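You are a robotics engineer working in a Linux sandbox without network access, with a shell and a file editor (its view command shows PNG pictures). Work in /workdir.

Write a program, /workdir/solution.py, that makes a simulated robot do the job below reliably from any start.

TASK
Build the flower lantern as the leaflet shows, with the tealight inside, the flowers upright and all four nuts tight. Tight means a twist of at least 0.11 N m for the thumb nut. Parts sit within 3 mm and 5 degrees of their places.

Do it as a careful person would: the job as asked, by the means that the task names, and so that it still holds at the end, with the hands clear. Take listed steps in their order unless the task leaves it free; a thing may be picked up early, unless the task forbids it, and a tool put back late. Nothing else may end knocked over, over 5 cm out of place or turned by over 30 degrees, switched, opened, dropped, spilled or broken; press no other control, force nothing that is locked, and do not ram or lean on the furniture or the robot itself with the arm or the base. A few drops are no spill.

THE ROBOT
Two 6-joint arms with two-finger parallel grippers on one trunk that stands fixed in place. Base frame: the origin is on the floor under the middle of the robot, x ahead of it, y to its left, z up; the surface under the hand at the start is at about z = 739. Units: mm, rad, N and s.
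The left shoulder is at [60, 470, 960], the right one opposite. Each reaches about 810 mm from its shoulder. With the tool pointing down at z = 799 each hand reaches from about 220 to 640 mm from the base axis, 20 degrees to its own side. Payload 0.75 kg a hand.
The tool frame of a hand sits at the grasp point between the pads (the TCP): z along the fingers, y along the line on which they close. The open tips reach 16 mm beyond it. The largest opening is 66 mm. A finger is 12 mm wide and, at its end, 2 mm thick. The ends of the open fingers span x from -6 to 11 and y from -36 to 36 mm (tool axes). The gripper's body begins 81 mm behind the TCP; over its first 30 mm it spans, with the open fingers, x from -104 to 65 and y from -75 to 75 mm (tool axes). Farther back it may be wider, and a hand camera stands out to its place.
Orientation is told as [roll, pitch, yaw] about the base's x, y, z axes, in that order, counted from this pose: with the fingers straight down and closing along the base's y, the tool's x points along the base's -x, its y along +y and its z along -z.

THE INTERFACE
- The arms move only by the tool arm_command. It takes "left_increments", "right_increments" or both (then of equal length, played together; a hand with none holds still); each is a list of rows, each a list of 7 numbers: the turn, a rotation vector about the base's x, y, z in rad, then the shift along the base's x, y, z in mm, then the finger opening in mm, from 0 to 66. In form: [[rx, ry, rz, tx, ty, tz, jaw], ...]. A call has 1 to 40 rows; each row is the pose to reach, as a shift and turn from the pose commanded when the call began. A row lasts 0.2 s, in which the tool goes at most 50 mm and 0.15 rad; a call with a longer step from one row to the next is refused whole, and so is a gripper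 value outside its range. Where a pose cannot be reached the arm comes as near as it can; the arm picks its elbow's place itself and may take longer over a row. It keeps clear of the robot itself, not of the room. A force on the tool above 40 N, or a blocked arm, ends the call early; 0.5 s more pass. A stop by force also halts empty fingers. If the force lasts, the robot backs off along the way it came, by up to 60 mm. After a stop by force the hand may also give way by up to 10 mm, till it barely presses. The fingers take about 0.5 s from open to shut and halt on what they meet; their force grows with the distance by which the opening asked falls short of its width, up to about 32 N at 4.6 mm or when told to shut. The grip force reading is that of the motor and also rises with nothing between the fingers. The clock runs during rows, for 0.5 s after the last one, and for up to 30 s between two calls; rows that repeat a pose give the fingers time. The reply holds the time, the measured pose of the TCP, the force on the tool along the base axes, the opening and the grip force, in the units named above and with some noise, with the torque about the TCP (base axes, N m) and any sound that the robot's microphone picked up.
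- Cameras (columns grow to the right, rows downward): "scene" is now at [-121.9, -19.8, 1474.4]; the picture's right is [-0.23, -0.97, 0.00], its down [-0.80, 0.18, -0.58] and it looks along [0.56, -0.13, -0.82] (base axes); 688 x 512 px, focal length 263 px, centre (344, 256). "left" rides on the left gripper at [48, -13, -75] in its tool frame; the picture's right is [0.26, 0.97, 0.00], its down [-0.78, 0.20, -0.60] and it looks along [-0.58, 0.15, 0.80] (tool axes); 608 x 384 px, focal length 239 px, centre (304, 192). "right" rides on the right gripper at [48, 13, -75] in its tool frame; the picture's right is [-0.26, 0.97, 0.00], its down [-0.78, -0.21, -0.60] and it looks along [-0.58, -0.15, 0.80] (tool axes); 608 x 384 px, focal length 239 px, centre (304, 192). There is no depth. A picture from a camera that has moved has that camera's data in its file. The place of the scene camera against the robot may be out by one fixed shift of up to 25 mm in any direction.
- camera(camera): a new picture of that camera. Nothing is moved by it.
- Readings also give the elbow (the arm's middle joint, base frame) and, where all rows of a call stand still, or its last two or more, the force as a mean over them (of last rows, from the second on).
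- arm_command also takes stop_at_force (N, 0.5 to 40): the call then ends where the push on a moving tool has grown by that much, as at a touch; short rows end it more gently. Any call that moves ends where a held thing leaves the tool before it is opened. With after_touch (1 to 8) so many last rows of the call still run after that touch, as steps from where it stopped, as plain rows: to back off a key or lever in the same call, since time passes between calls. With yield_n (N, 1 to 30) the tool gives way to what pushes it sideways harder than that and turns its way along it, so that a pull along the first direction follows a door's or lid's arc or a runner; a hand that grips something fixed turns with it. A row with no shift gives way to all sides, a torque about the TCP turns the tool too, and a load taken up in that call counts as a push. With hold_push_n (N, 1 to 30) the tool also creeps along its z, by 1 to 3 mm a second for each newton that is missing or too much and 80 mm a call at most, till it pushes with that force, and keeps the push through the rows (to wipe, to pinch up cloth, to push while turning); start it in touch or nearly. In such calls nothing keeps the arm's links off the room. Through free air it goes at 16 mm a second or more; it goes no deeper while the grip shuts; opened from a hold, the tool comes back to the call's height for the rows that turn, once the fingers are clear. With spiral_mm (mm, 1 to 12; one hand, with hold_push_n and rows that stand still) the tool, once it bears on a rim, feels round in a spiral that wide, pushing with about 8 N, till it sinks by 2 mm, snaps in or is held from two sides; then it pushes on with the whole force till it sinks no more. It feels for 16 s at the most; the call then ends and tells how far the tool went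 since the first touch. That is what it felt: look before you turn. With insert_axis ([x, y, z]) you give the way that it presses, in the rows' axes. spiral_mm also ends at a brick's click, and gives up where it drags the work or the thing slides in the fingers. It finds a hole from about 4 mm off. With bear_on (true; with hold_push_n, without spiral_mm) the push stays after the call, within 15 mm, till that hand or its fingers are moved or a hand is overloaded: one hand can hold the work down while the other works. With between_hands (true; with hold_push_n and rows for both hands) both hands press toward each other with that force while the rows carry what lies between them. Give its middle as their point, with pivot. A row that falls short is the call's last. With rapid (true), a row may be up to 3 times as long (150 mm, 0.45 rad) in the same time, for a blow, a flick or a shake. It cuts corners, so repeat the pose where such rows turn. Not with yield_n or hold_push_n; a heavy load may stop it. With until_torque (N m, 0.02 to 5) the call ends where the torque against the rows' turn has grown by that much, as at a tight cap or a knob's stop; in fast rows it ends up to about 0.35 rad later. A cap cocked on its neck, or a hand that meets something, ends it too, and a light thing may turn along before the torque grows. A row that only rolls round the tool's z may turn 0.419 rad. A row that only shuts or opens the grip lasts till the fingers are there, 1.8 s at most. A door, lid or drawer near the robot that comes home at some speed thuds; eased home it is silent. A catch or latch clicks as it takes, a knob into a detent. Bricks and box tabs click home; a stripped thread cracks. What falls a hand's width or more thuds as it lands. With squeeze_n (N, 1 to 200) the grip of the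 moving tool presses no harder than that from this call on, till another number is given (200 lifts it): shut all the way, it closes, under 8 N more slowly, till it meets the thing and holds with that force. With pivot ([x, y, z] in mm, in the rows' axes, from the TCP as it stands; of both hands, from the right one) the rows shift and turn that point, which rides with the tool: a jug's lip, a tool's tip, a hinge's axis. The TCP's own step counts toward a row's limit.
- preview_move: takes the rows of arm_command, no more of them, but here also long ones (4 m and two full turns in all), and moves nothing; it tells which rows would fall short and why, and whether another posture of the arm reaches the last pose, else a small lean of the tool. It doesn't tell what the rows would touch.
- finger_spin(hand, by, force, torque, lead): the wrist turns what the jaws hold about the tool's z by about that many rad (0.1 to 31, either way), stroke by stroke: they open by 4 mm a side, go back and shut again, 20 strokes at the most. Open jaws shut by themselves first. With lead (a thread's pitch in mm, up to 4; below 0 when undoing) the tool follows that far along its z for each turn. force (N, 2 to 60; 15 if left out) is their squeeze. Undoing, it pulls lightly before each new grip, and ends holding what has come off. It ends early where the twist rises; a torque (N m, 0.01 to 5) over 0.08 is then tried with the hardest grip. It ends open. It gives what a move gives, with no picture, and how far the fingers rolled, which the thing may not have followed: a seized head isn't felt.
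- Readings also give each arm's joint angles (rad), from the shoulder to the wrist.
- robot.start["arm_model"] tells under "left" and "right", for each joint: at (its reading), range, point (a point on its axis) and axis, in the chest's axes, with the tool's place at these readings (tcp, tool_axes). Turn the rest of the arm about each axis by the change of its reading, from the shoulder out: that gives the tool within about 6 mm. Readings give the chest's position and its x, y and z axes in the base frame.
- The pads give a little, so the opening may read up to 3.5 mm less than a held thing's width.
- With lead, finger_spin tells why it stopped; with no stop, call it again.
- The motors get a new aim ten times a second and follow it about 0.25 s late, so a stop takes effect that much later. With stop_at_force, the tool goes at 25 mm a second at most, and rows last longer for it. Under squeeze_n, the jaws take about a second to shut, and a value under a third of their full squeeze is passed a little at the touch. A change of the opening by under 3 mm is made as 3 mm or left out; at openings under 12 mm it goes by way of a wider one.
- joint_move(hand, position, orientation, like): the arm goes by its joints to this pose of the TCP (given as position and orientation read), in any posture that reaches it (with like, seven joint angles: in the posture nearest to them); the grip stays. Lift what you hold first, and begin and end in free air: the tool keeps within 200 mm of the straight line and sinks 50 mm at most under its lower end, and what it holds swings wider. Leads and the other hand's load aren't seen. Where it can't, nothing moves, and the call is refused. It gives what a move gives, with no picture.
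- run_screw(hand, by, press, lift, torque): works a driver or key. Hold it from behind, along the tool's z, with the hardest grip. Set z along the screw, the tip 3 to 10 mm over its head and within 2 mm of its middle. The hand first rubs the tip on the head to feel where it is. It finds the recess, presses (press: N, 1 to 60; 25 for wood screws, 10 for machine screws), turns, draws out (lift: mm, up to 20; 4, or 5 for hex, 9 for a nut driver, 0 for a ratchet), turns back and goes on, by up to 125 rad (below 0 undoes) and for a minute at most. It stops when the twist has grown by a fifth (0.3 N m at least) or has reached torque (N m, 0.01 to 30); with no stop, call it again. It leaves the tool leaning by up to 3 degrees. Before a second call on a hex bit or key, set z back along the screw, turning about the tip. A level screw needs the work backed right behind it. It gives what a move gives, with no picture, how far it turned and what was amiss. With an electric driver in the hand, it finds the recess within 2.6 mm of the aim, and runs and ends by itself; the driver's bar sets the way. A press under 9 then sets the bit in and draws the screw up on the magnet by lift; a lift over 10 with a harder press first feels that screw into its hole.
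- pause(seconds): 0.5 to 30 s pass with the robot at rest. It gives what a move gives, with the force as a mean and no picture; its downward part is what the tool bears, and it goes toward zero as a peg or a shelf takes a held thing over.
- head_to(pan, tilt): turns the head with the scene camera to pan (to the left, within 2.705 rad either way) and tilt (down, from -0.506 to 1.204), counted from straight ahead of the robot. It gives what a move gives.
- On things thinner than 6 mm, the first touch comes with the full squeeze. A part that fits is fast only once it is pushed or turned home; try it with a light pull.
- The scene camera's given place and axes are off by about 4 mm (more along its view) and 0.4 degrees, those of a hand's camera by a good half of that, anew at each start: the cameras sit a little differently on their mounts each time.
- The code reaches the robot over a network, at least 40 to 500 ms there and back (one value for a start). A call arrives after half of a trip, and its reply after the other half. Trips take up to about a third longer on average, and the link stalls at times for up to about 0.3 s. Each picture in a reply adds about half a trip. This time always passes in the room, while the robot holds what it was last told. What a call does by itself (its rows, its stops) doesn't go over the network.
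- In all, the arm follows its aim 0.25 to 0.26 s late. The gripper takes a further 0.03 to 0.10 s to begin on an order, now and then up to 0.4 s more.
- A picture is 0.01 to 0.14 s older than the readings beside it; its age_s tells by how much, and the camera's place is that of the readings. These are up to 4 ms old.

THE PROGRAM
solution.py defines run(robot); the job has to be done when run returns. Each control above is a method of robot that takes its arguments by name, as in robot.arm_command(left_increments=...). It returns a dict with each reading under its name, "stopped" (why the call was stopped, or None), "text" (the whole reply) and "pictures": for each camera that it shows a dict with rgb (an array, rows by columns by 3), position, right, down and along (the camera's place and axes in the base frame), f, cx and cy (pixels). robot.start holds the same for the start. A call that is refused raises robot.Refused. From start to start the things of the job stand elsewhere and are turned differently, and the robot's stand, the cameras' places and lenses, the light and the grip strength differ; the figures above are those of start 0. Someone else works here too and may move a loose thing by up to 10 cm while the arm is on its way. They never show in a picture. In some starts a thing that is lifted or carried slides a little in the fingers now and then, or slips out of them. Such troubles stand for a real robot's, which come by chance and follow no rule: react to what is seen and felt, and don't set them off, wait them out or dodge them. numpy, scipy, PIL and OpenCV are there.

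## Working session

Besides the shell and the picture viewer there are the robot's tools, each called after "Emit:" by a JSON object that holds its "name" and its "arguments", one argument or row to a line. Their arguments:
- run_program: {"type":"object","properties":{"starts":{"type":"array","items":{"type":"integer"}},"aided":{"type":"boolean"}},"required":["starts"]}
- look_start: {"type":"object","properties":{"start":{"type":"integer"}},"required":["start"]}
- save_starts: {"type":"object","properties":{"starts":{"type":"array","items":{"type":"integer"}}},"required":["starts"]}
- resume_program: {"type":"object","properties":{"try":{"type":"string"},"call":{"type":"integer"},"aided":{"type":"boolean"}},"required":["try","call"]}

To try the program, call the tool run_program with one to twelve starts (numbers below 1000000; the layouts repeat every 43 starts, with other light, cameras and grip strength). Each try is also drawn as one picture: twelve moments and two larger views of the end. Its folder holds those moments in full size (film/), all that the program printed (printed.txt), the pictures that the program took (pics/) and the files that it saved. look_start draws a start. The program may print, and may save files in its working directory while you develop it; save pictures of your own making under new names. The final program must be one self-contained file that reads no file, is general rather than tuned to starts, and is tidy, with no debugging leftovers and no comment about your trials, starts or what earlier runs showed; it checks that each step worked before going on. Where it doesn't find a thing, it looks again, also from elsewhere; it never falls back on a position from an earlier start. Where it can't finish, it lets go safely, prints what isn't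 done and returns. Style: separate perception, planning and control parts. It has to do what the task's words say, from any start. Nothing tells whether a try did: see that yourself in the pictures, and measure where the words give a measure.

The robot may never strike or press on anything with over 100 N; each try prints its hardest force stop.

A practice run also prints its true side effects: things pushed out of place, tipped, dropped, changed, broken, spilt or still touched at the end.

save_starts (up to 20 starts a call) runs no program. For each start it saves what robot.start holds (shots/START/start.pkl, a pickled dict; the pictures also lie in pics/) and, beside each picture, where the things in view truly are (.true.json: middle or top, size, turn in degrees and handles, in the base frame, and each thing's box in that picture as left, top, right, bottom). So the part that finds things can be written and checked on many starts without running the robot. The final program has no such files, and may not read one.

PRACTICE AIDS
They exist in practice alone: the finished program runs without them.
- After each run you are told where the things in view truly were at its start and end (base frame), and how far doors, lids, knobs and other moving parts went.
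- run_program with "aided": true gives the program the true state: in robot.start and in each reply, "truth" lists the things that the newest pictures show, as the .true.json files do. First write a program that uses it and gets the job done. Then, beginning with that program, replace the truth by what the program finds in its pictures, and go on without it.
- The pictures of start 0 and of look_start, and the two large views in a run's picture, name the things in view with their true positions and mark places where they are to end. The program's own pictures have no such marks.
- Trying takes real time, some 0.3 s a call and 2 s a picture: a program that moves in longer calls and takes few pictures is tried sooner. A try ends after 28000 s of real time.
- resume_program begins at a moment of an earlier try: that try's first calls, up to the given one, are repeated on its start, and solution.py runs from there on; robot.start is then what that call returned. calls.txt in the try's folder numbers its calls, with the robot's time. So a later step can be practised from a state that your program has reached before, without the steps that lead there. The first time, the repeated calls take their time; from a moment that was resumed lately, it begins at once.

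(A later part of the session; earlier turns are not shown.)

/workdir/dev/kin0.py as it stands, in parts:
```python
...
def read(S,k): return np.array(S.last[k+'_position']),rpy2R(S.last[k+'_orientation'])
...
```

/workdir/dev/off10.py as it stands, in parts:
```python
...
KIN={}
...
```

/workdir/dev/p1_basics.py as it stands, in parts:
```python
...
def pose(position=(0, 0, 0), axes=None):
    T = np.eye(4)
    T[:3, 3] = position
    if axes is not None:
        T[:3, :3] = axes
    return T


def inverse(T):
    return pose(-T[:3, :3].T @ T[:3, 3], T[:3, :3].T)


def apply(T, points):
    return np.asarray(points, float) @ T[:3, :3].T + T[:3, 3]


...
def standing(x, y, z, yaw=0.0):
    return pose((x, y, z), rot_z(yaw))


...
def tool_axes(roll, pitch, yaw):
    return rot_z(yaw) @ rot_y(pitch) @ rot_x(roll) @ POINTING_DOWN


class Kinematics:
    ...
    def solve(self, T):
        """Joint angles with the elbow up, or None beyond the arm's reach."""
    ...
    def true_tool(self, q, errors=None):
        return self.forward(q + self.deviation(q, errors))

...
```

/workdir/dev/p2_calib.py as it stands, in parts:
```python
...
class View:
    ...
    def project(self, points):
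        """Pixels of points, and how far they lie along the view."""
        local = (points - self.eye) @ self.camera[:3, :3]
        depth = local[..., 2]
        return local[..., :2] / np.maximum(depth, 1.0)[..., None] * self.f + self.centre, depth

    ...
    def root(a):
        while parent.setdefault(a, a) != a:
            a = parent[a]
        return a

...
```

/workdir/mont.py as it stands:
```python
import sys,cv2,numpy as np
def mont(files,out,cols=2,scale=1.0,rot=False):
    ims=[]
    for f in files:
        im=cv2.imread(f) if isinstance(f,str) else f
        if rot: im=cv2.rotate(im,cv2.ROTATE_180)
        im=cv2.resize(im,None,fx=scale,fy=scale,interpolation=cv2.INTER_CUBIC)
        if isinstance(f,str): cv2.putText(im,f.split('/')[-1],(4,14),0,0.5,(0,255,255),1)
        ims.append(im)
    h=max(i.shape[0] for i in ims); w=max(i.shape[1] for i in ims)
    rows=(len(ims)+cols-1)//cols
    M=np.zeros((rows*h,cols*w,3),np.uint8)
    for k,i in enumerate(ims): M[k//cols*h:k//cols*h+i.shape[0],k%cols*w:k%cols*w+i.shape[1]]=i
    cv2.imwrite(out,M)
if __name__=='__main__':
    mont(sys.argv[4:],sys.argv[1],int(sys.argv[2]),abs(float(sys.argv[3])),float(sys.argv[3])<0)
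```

View /tmp/a.png

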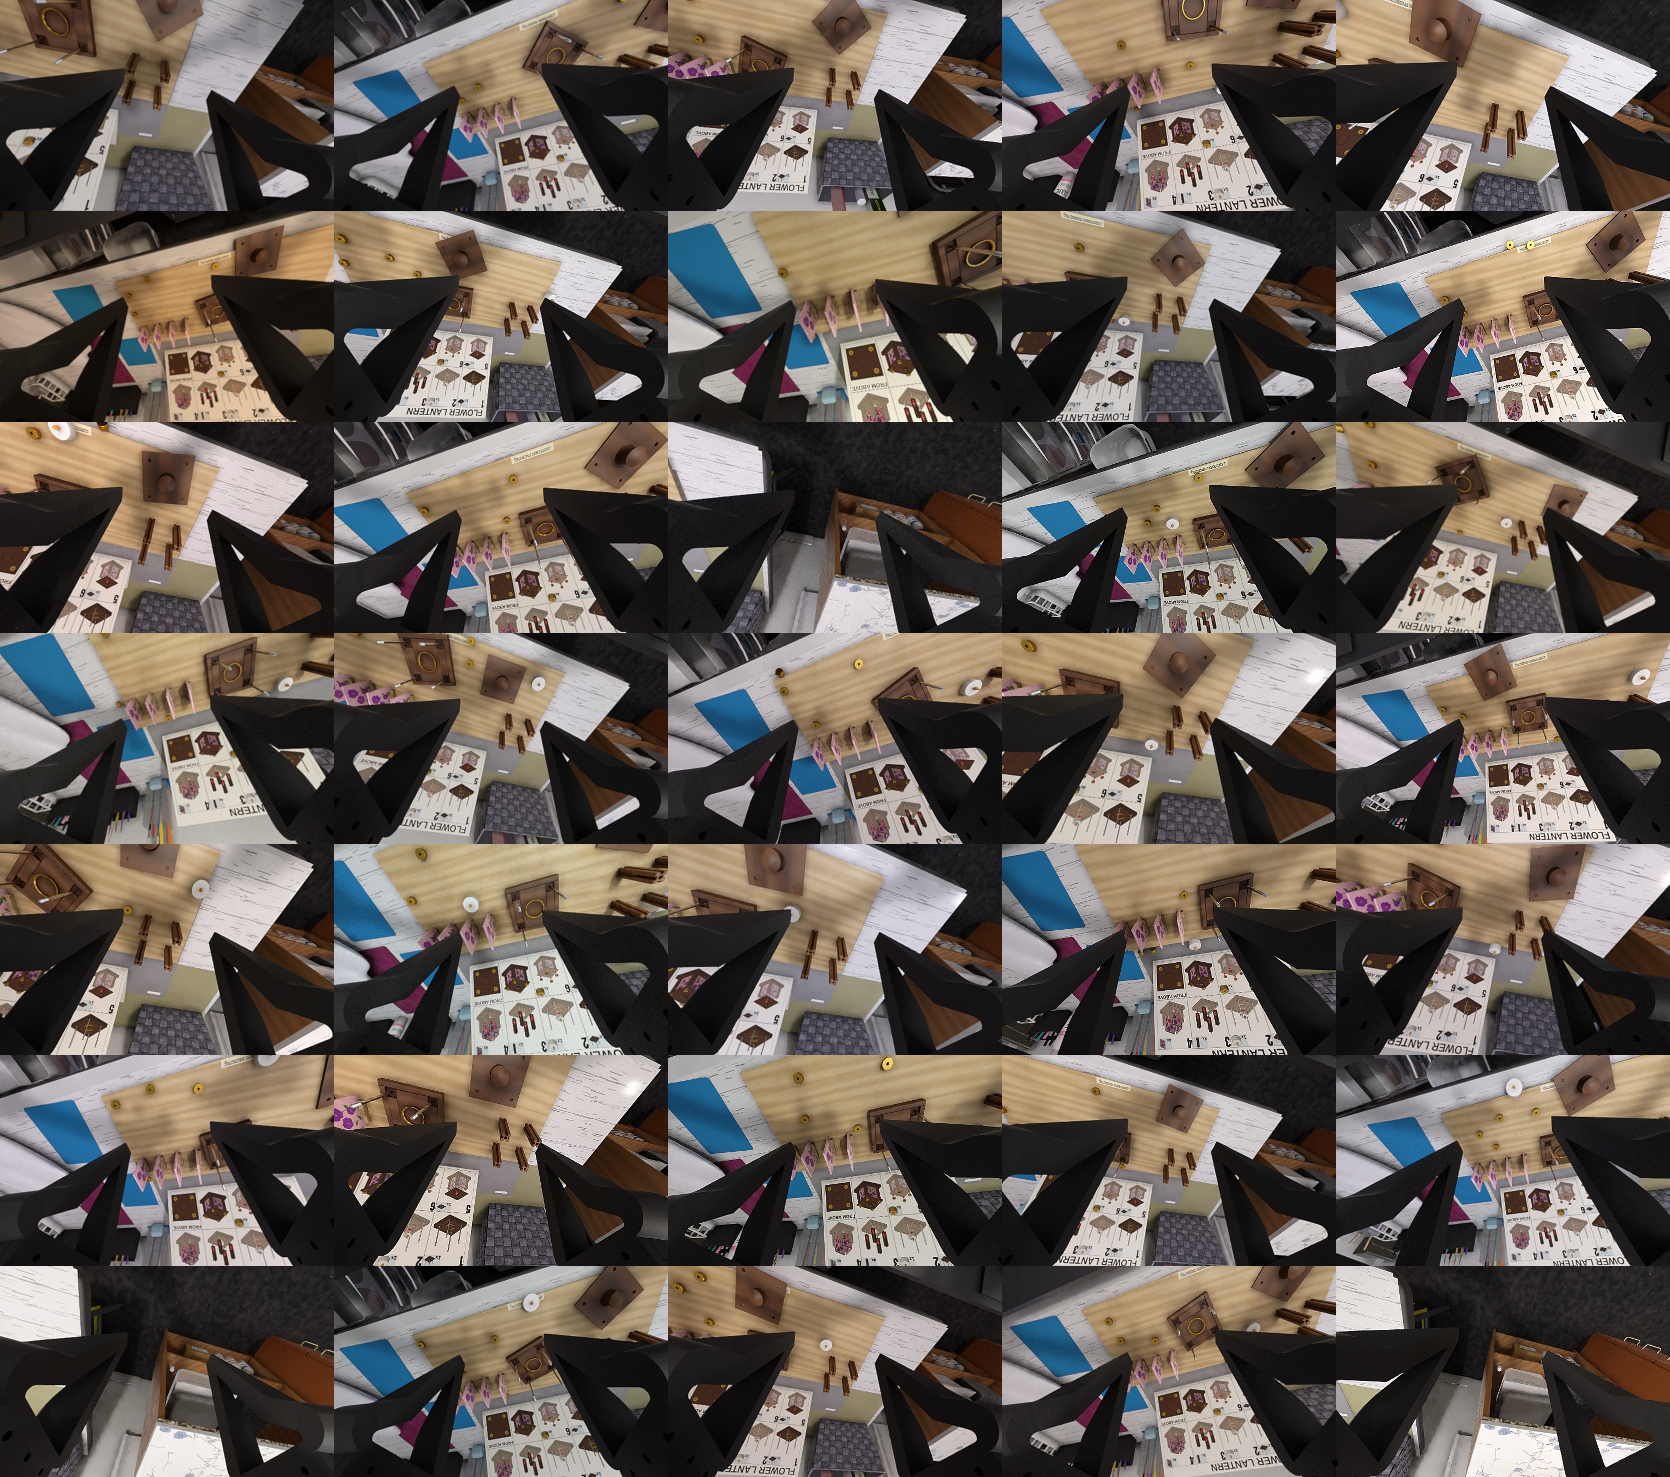

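View /tmp/b.png

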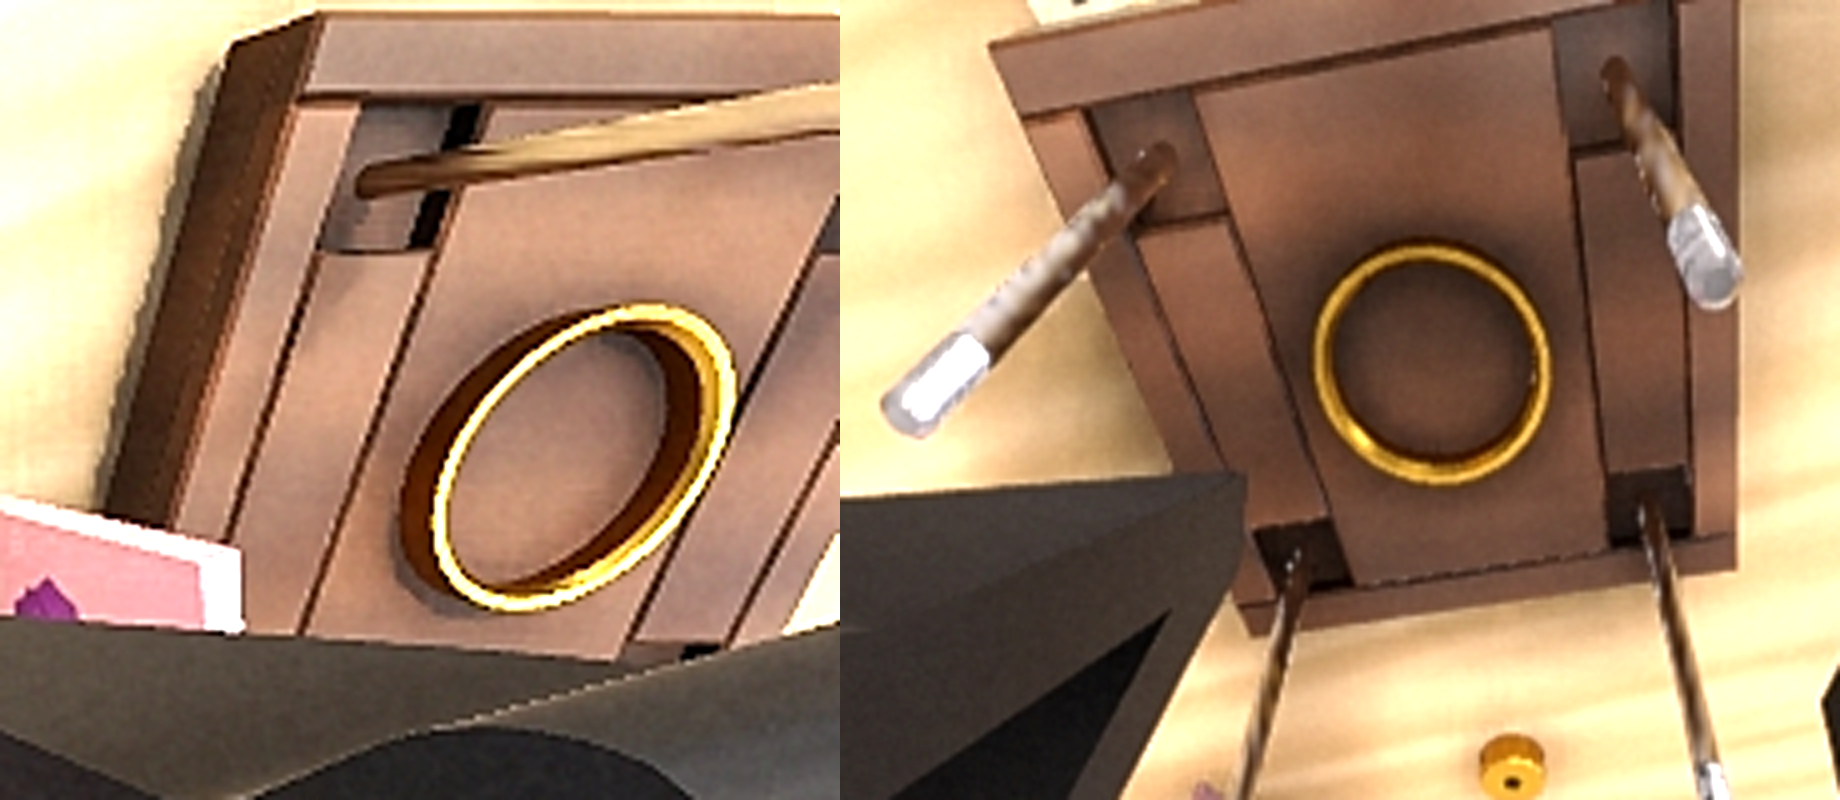

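```bash
cd /workdir; mv mont.py tab.py dev/; export OMP_NUM_THREADS=1 OPENBLAS_NUM_THREADS=1; python3 dev/off10.py
```

```text
273 18.084070920944214
left
[[-20.65   0.83  -4.88  82.5    3.92 -41.2 ]
 [  0.    -2.04   5.25   8.23   5.55   0.  ]
 [  0.01  -1.29  -1.22  -0.51   1.1    0.1 ]]
right
[[  9.39  -6.38   3.34  -1.31 -28.43  12.17]
 [  0.     0.47  -4.23   2.62  -1.64   0.  ]
 [ -0.93   0.64   0.67   3.86  -0.3   -0.13]]
[0 0 0 0 0 0 0 0 0 0 0 0 1 1 3 1 1 0 1 0 0 1 0 0 0 0 0 0 0 0 0 0 1 0 0 0 0 0 0 1 0 0 0 0]
```

View /tmp/a.png

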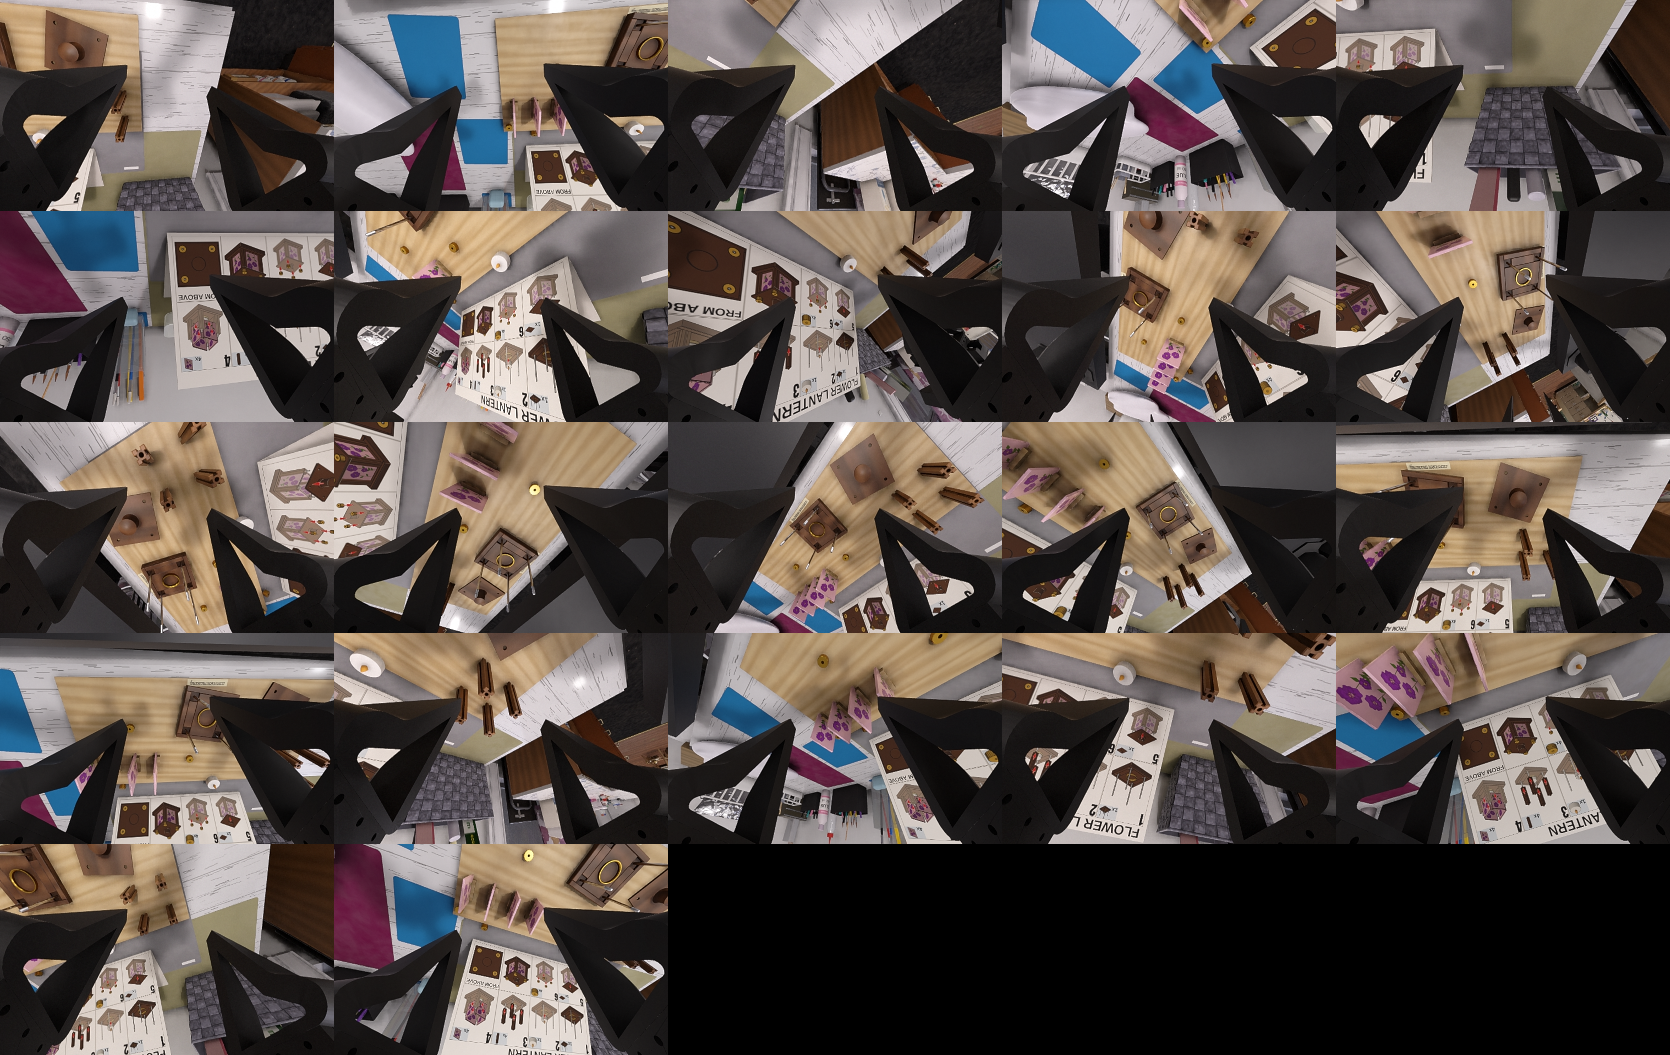

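View /tmp/b.png

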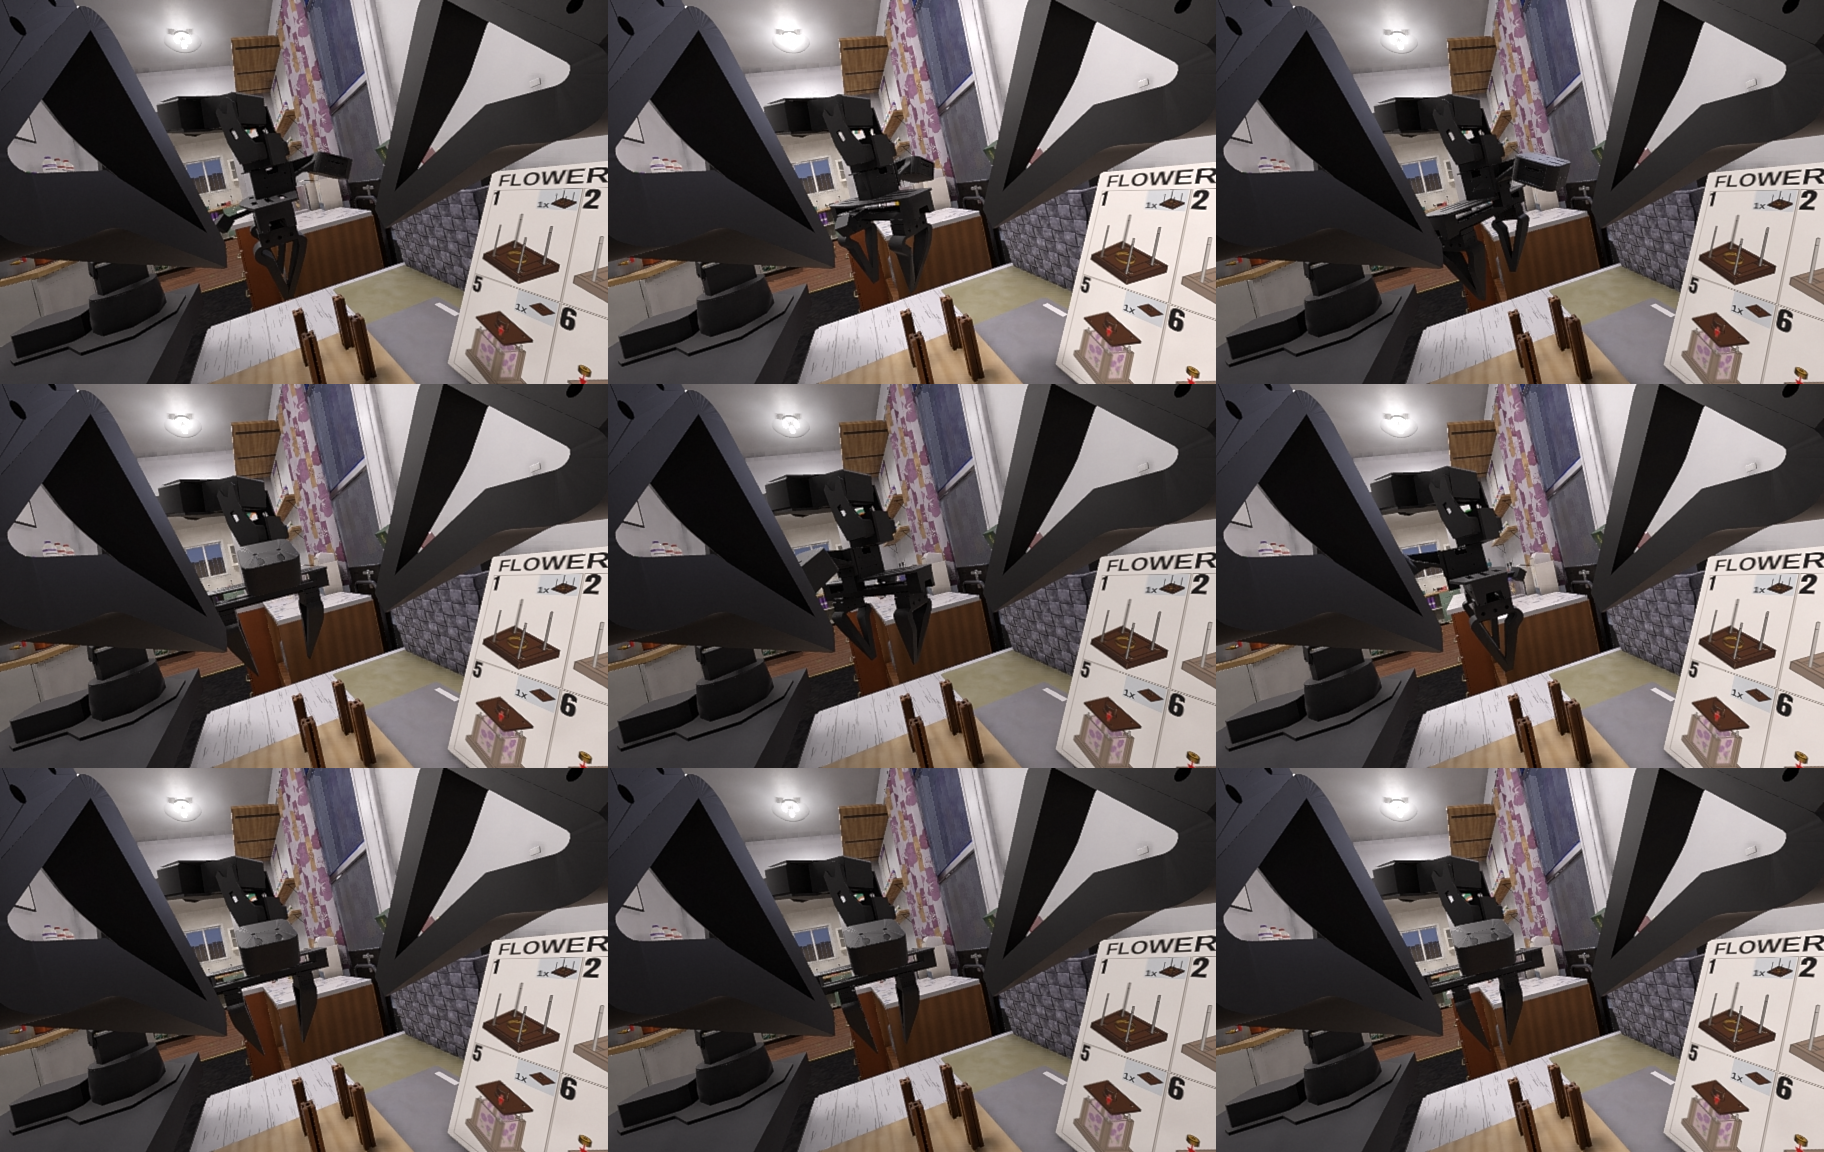

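```bash
cd /workdir; export OMP_NUM_THREADS=1 OPENBLAS_NUM_THREADS=1; cat > /tmp/an.py <<'E'
__name__='x'; exec(open('/workdir/dev/off10.py').read())
G=[v for v in V if v.tag=='grip']
def rect(v,plane,off):
    q=KIN['left'].solve(pose(v.last['left_position'],tool_axes(*v.last['left_orientation']))); T=KIN['left'].true_tool(q)
    a=np.arange(-125,100,.25); z=np.arange(-190,25,.25); A,Z=np.meshgrid(a,z)
    P=np.stack([A,0*A+off,Z] if plane=='x' else [0*A+off,A,Z],-1); uv=v.project(apply(T,P))[0].astype(np.float32)
    print(apply(inverse(T),v.eye))
    im=cv2.remap(v.rgb,uv[...,0],uv[...,1],cv2.INTER_CUBIC)[...,::-1]; im=(255*(im/255)**.5).astype(np.uint8)
    for g in range(-120,100,20): x=int((g+125)*4); cv2.line(im,(x,0),(x,900),(0,200,0),1); cv2.putText(im,str(g),(x+2,12),0,.45,(0,0,255),1)
    for g in range(-180,25,20): y=int((g+190)*4); cv2.line(im,(0,y),(900,y),(0,200,0),1); cv2.putText(im,str(g),(2,y-2),0,.45,(0,0,255),1)
    return im
cv2.imwrite('/tmp/a.png',np.hstack([rect(G[0],'x',-20),rect(G[8],'y',0)]))
from mont import mont
C=[v for v in V if v.tag=='close']
mont([v.rgb[:250,130:480,::-1].copy() for v in [C[i] for i in (0,1,4,5,8,9,12,13,16,17,20,21)]],'/tmp/b.png',4,1.4)
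mont([v.rgb[...,::-1].copy() for v in V if v.tag=='jaw'][1::2]+[[v for v in V if v.tag=='jaw'][-1].rgb[...,::-1].copy()],'/tmp/c.png',2,1)
print([v.opening for v in V if v.tag=='jaw'])
E
python3 /tmp/an.py
```

```text
[  20.37 -289.54 -126.11]
[-293.17  -20.53 -117.56]
[49.9, 35.9, 23.9, 17.9, 9.9, 3.9, 0.0]
```

View /tmp/a.png

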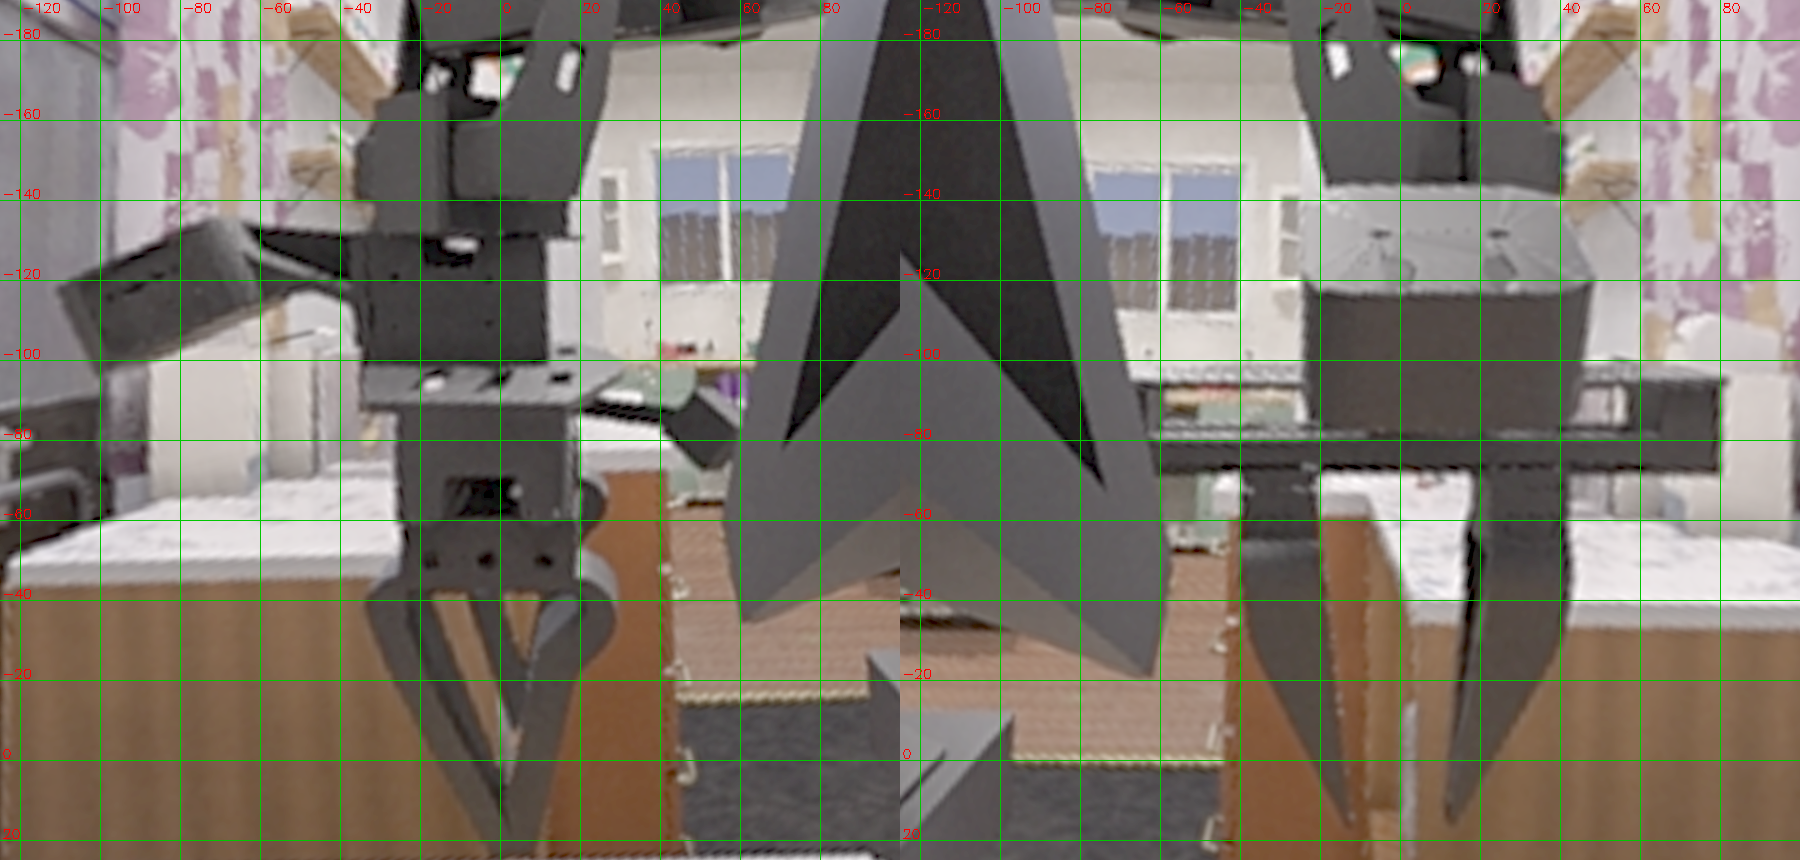

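View /tmp/b.png

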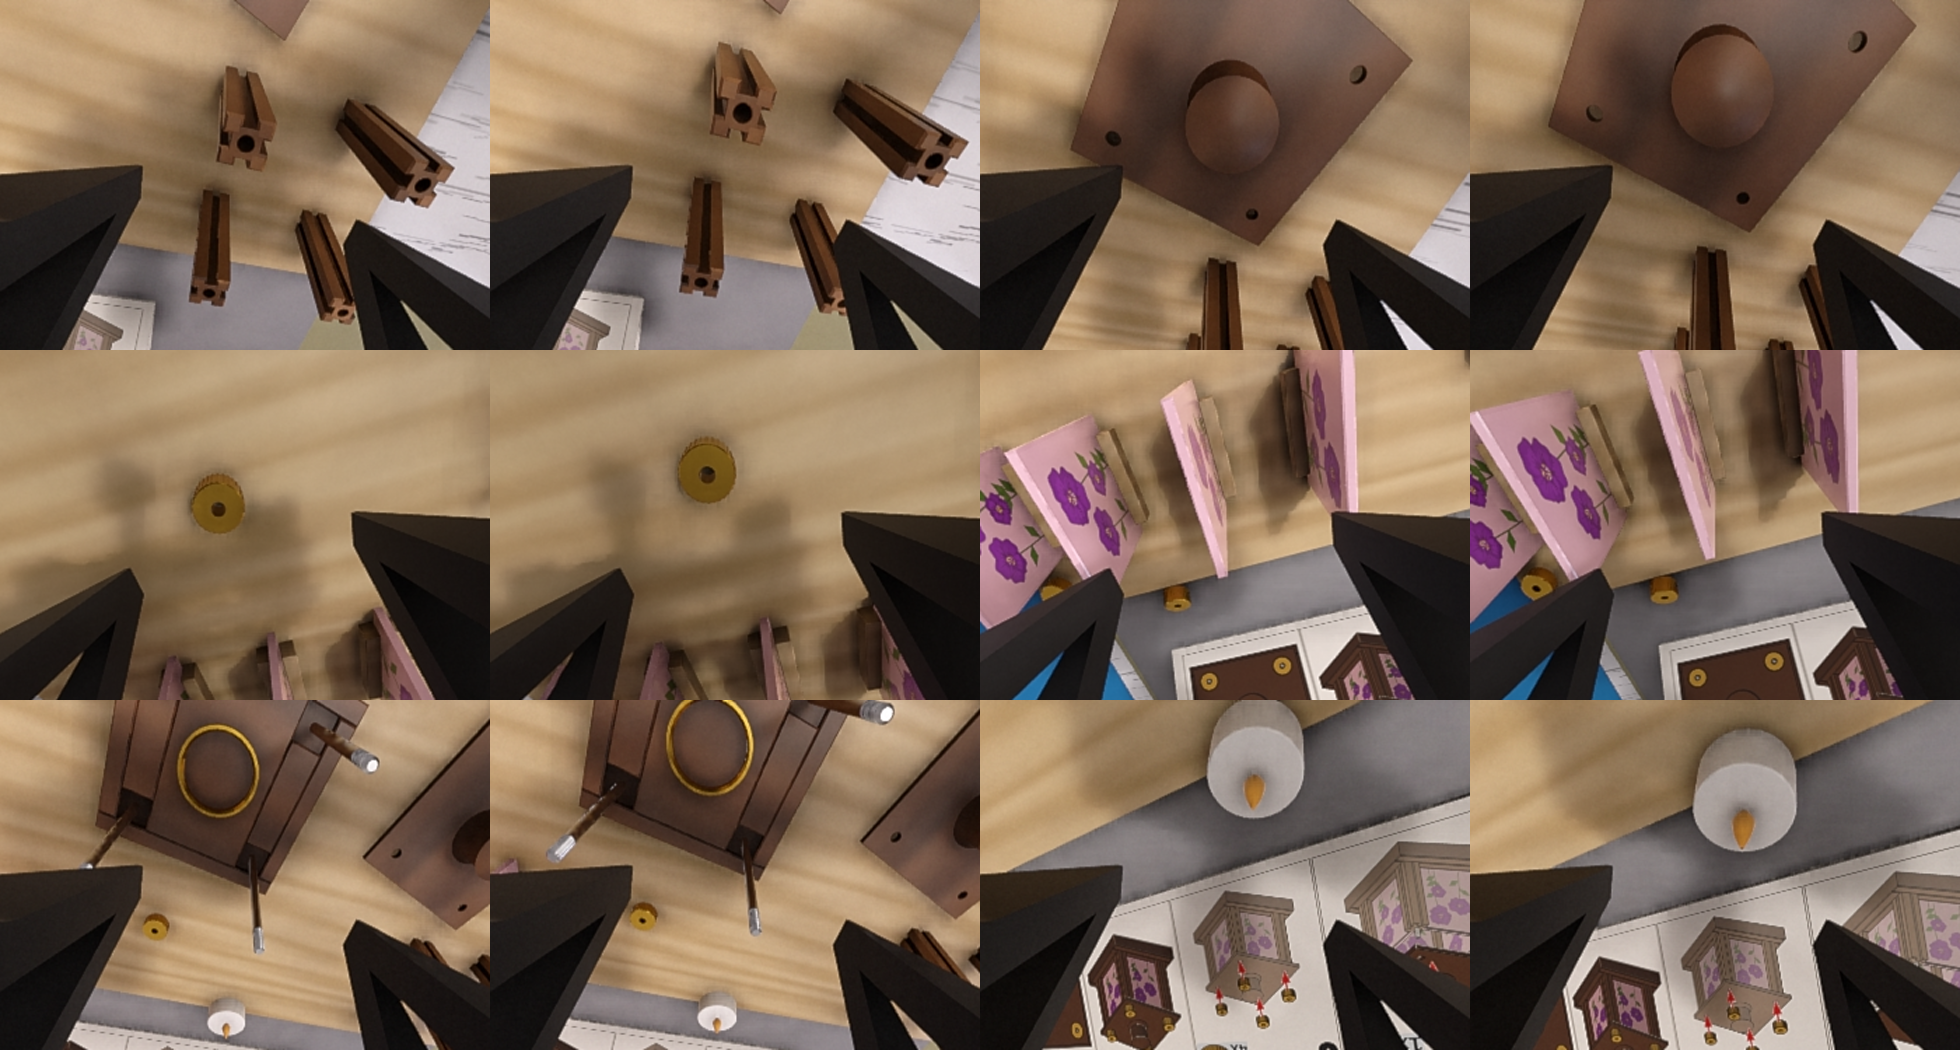

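View /tmp/c.png

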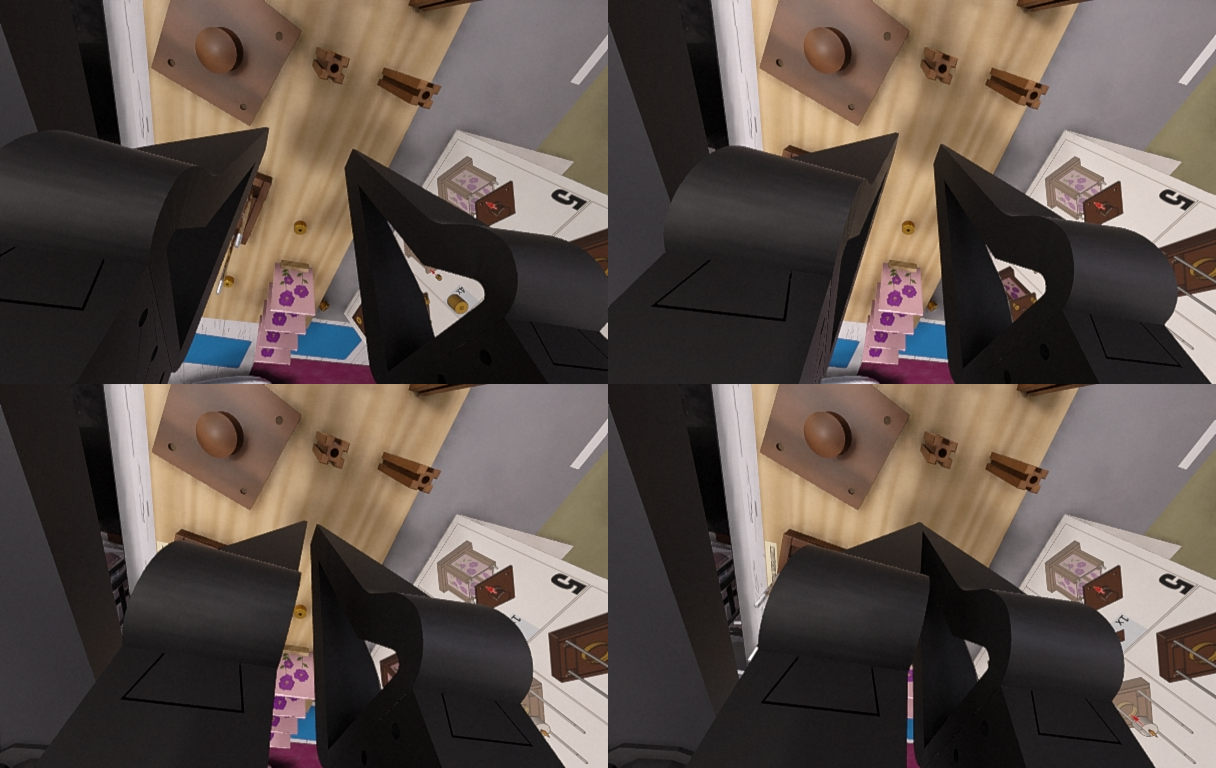

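```bash
cd /workdir; export OMP_NUM_THREADS=1 OPENBLAS_NUM_THREADS=1
cat > /tmp/an.py <<'E'
__name__='x'; exec(open('/workdir/dev/off10.py').read())
C=[v for v in V if v.tag=='close']
def rect(v,T,half,res=None,gam=.75):
    res=half/190; a=np.arange(-half,half,res)+res/2; A,B=np.meshgrid(a,a)
    uv=v.project(apply(T,np.stack([A,B,0*A],-1)))[0].astype(np.float32)
    im=cv2.remap(v.rgb,uv[...,0],uv[...,1],cv2.INTER_CUBIC)[:380,:380,::-1]; im=(255*(im/255)**gam).astype(np.uint8)
    st=2 if half<20 else 10
    for g in range(-100,101,st):
        x=int((g+half)/res); L=14 if g%(5*st)==0 else 6; cv2.line(im,(x,0),(x,L),(0,255,0),1); cv2.line(im,(0,x),(L,x),(0,255,0),1)
    return im
from mont import mont
ims=[rect(C[i],standing(400,183,842),14) for i in range(4)]
Tr=standing(302,166,756,np.radians(-19))
ims+=[rect(C[4],Tr@pose((40,40,0)),14),rect(C[5],Tr@pose((40,-40,0)),14),rect(C[5],Tr@pose((0,0,28)),25),rect(C[6],Tr,65)]
ims+=[rect(C[i],standing(337,-199,762),14) for i in (8,9)]+[rect(C[i],standing(445,-199,835),40) for i in (12,)]+[rect(C[21],standing(523,37,769),25)]
mont(ims,'/tmp/a.png',4,1)
E
python3 /tmp/an.py
```

```text
(no output)
```

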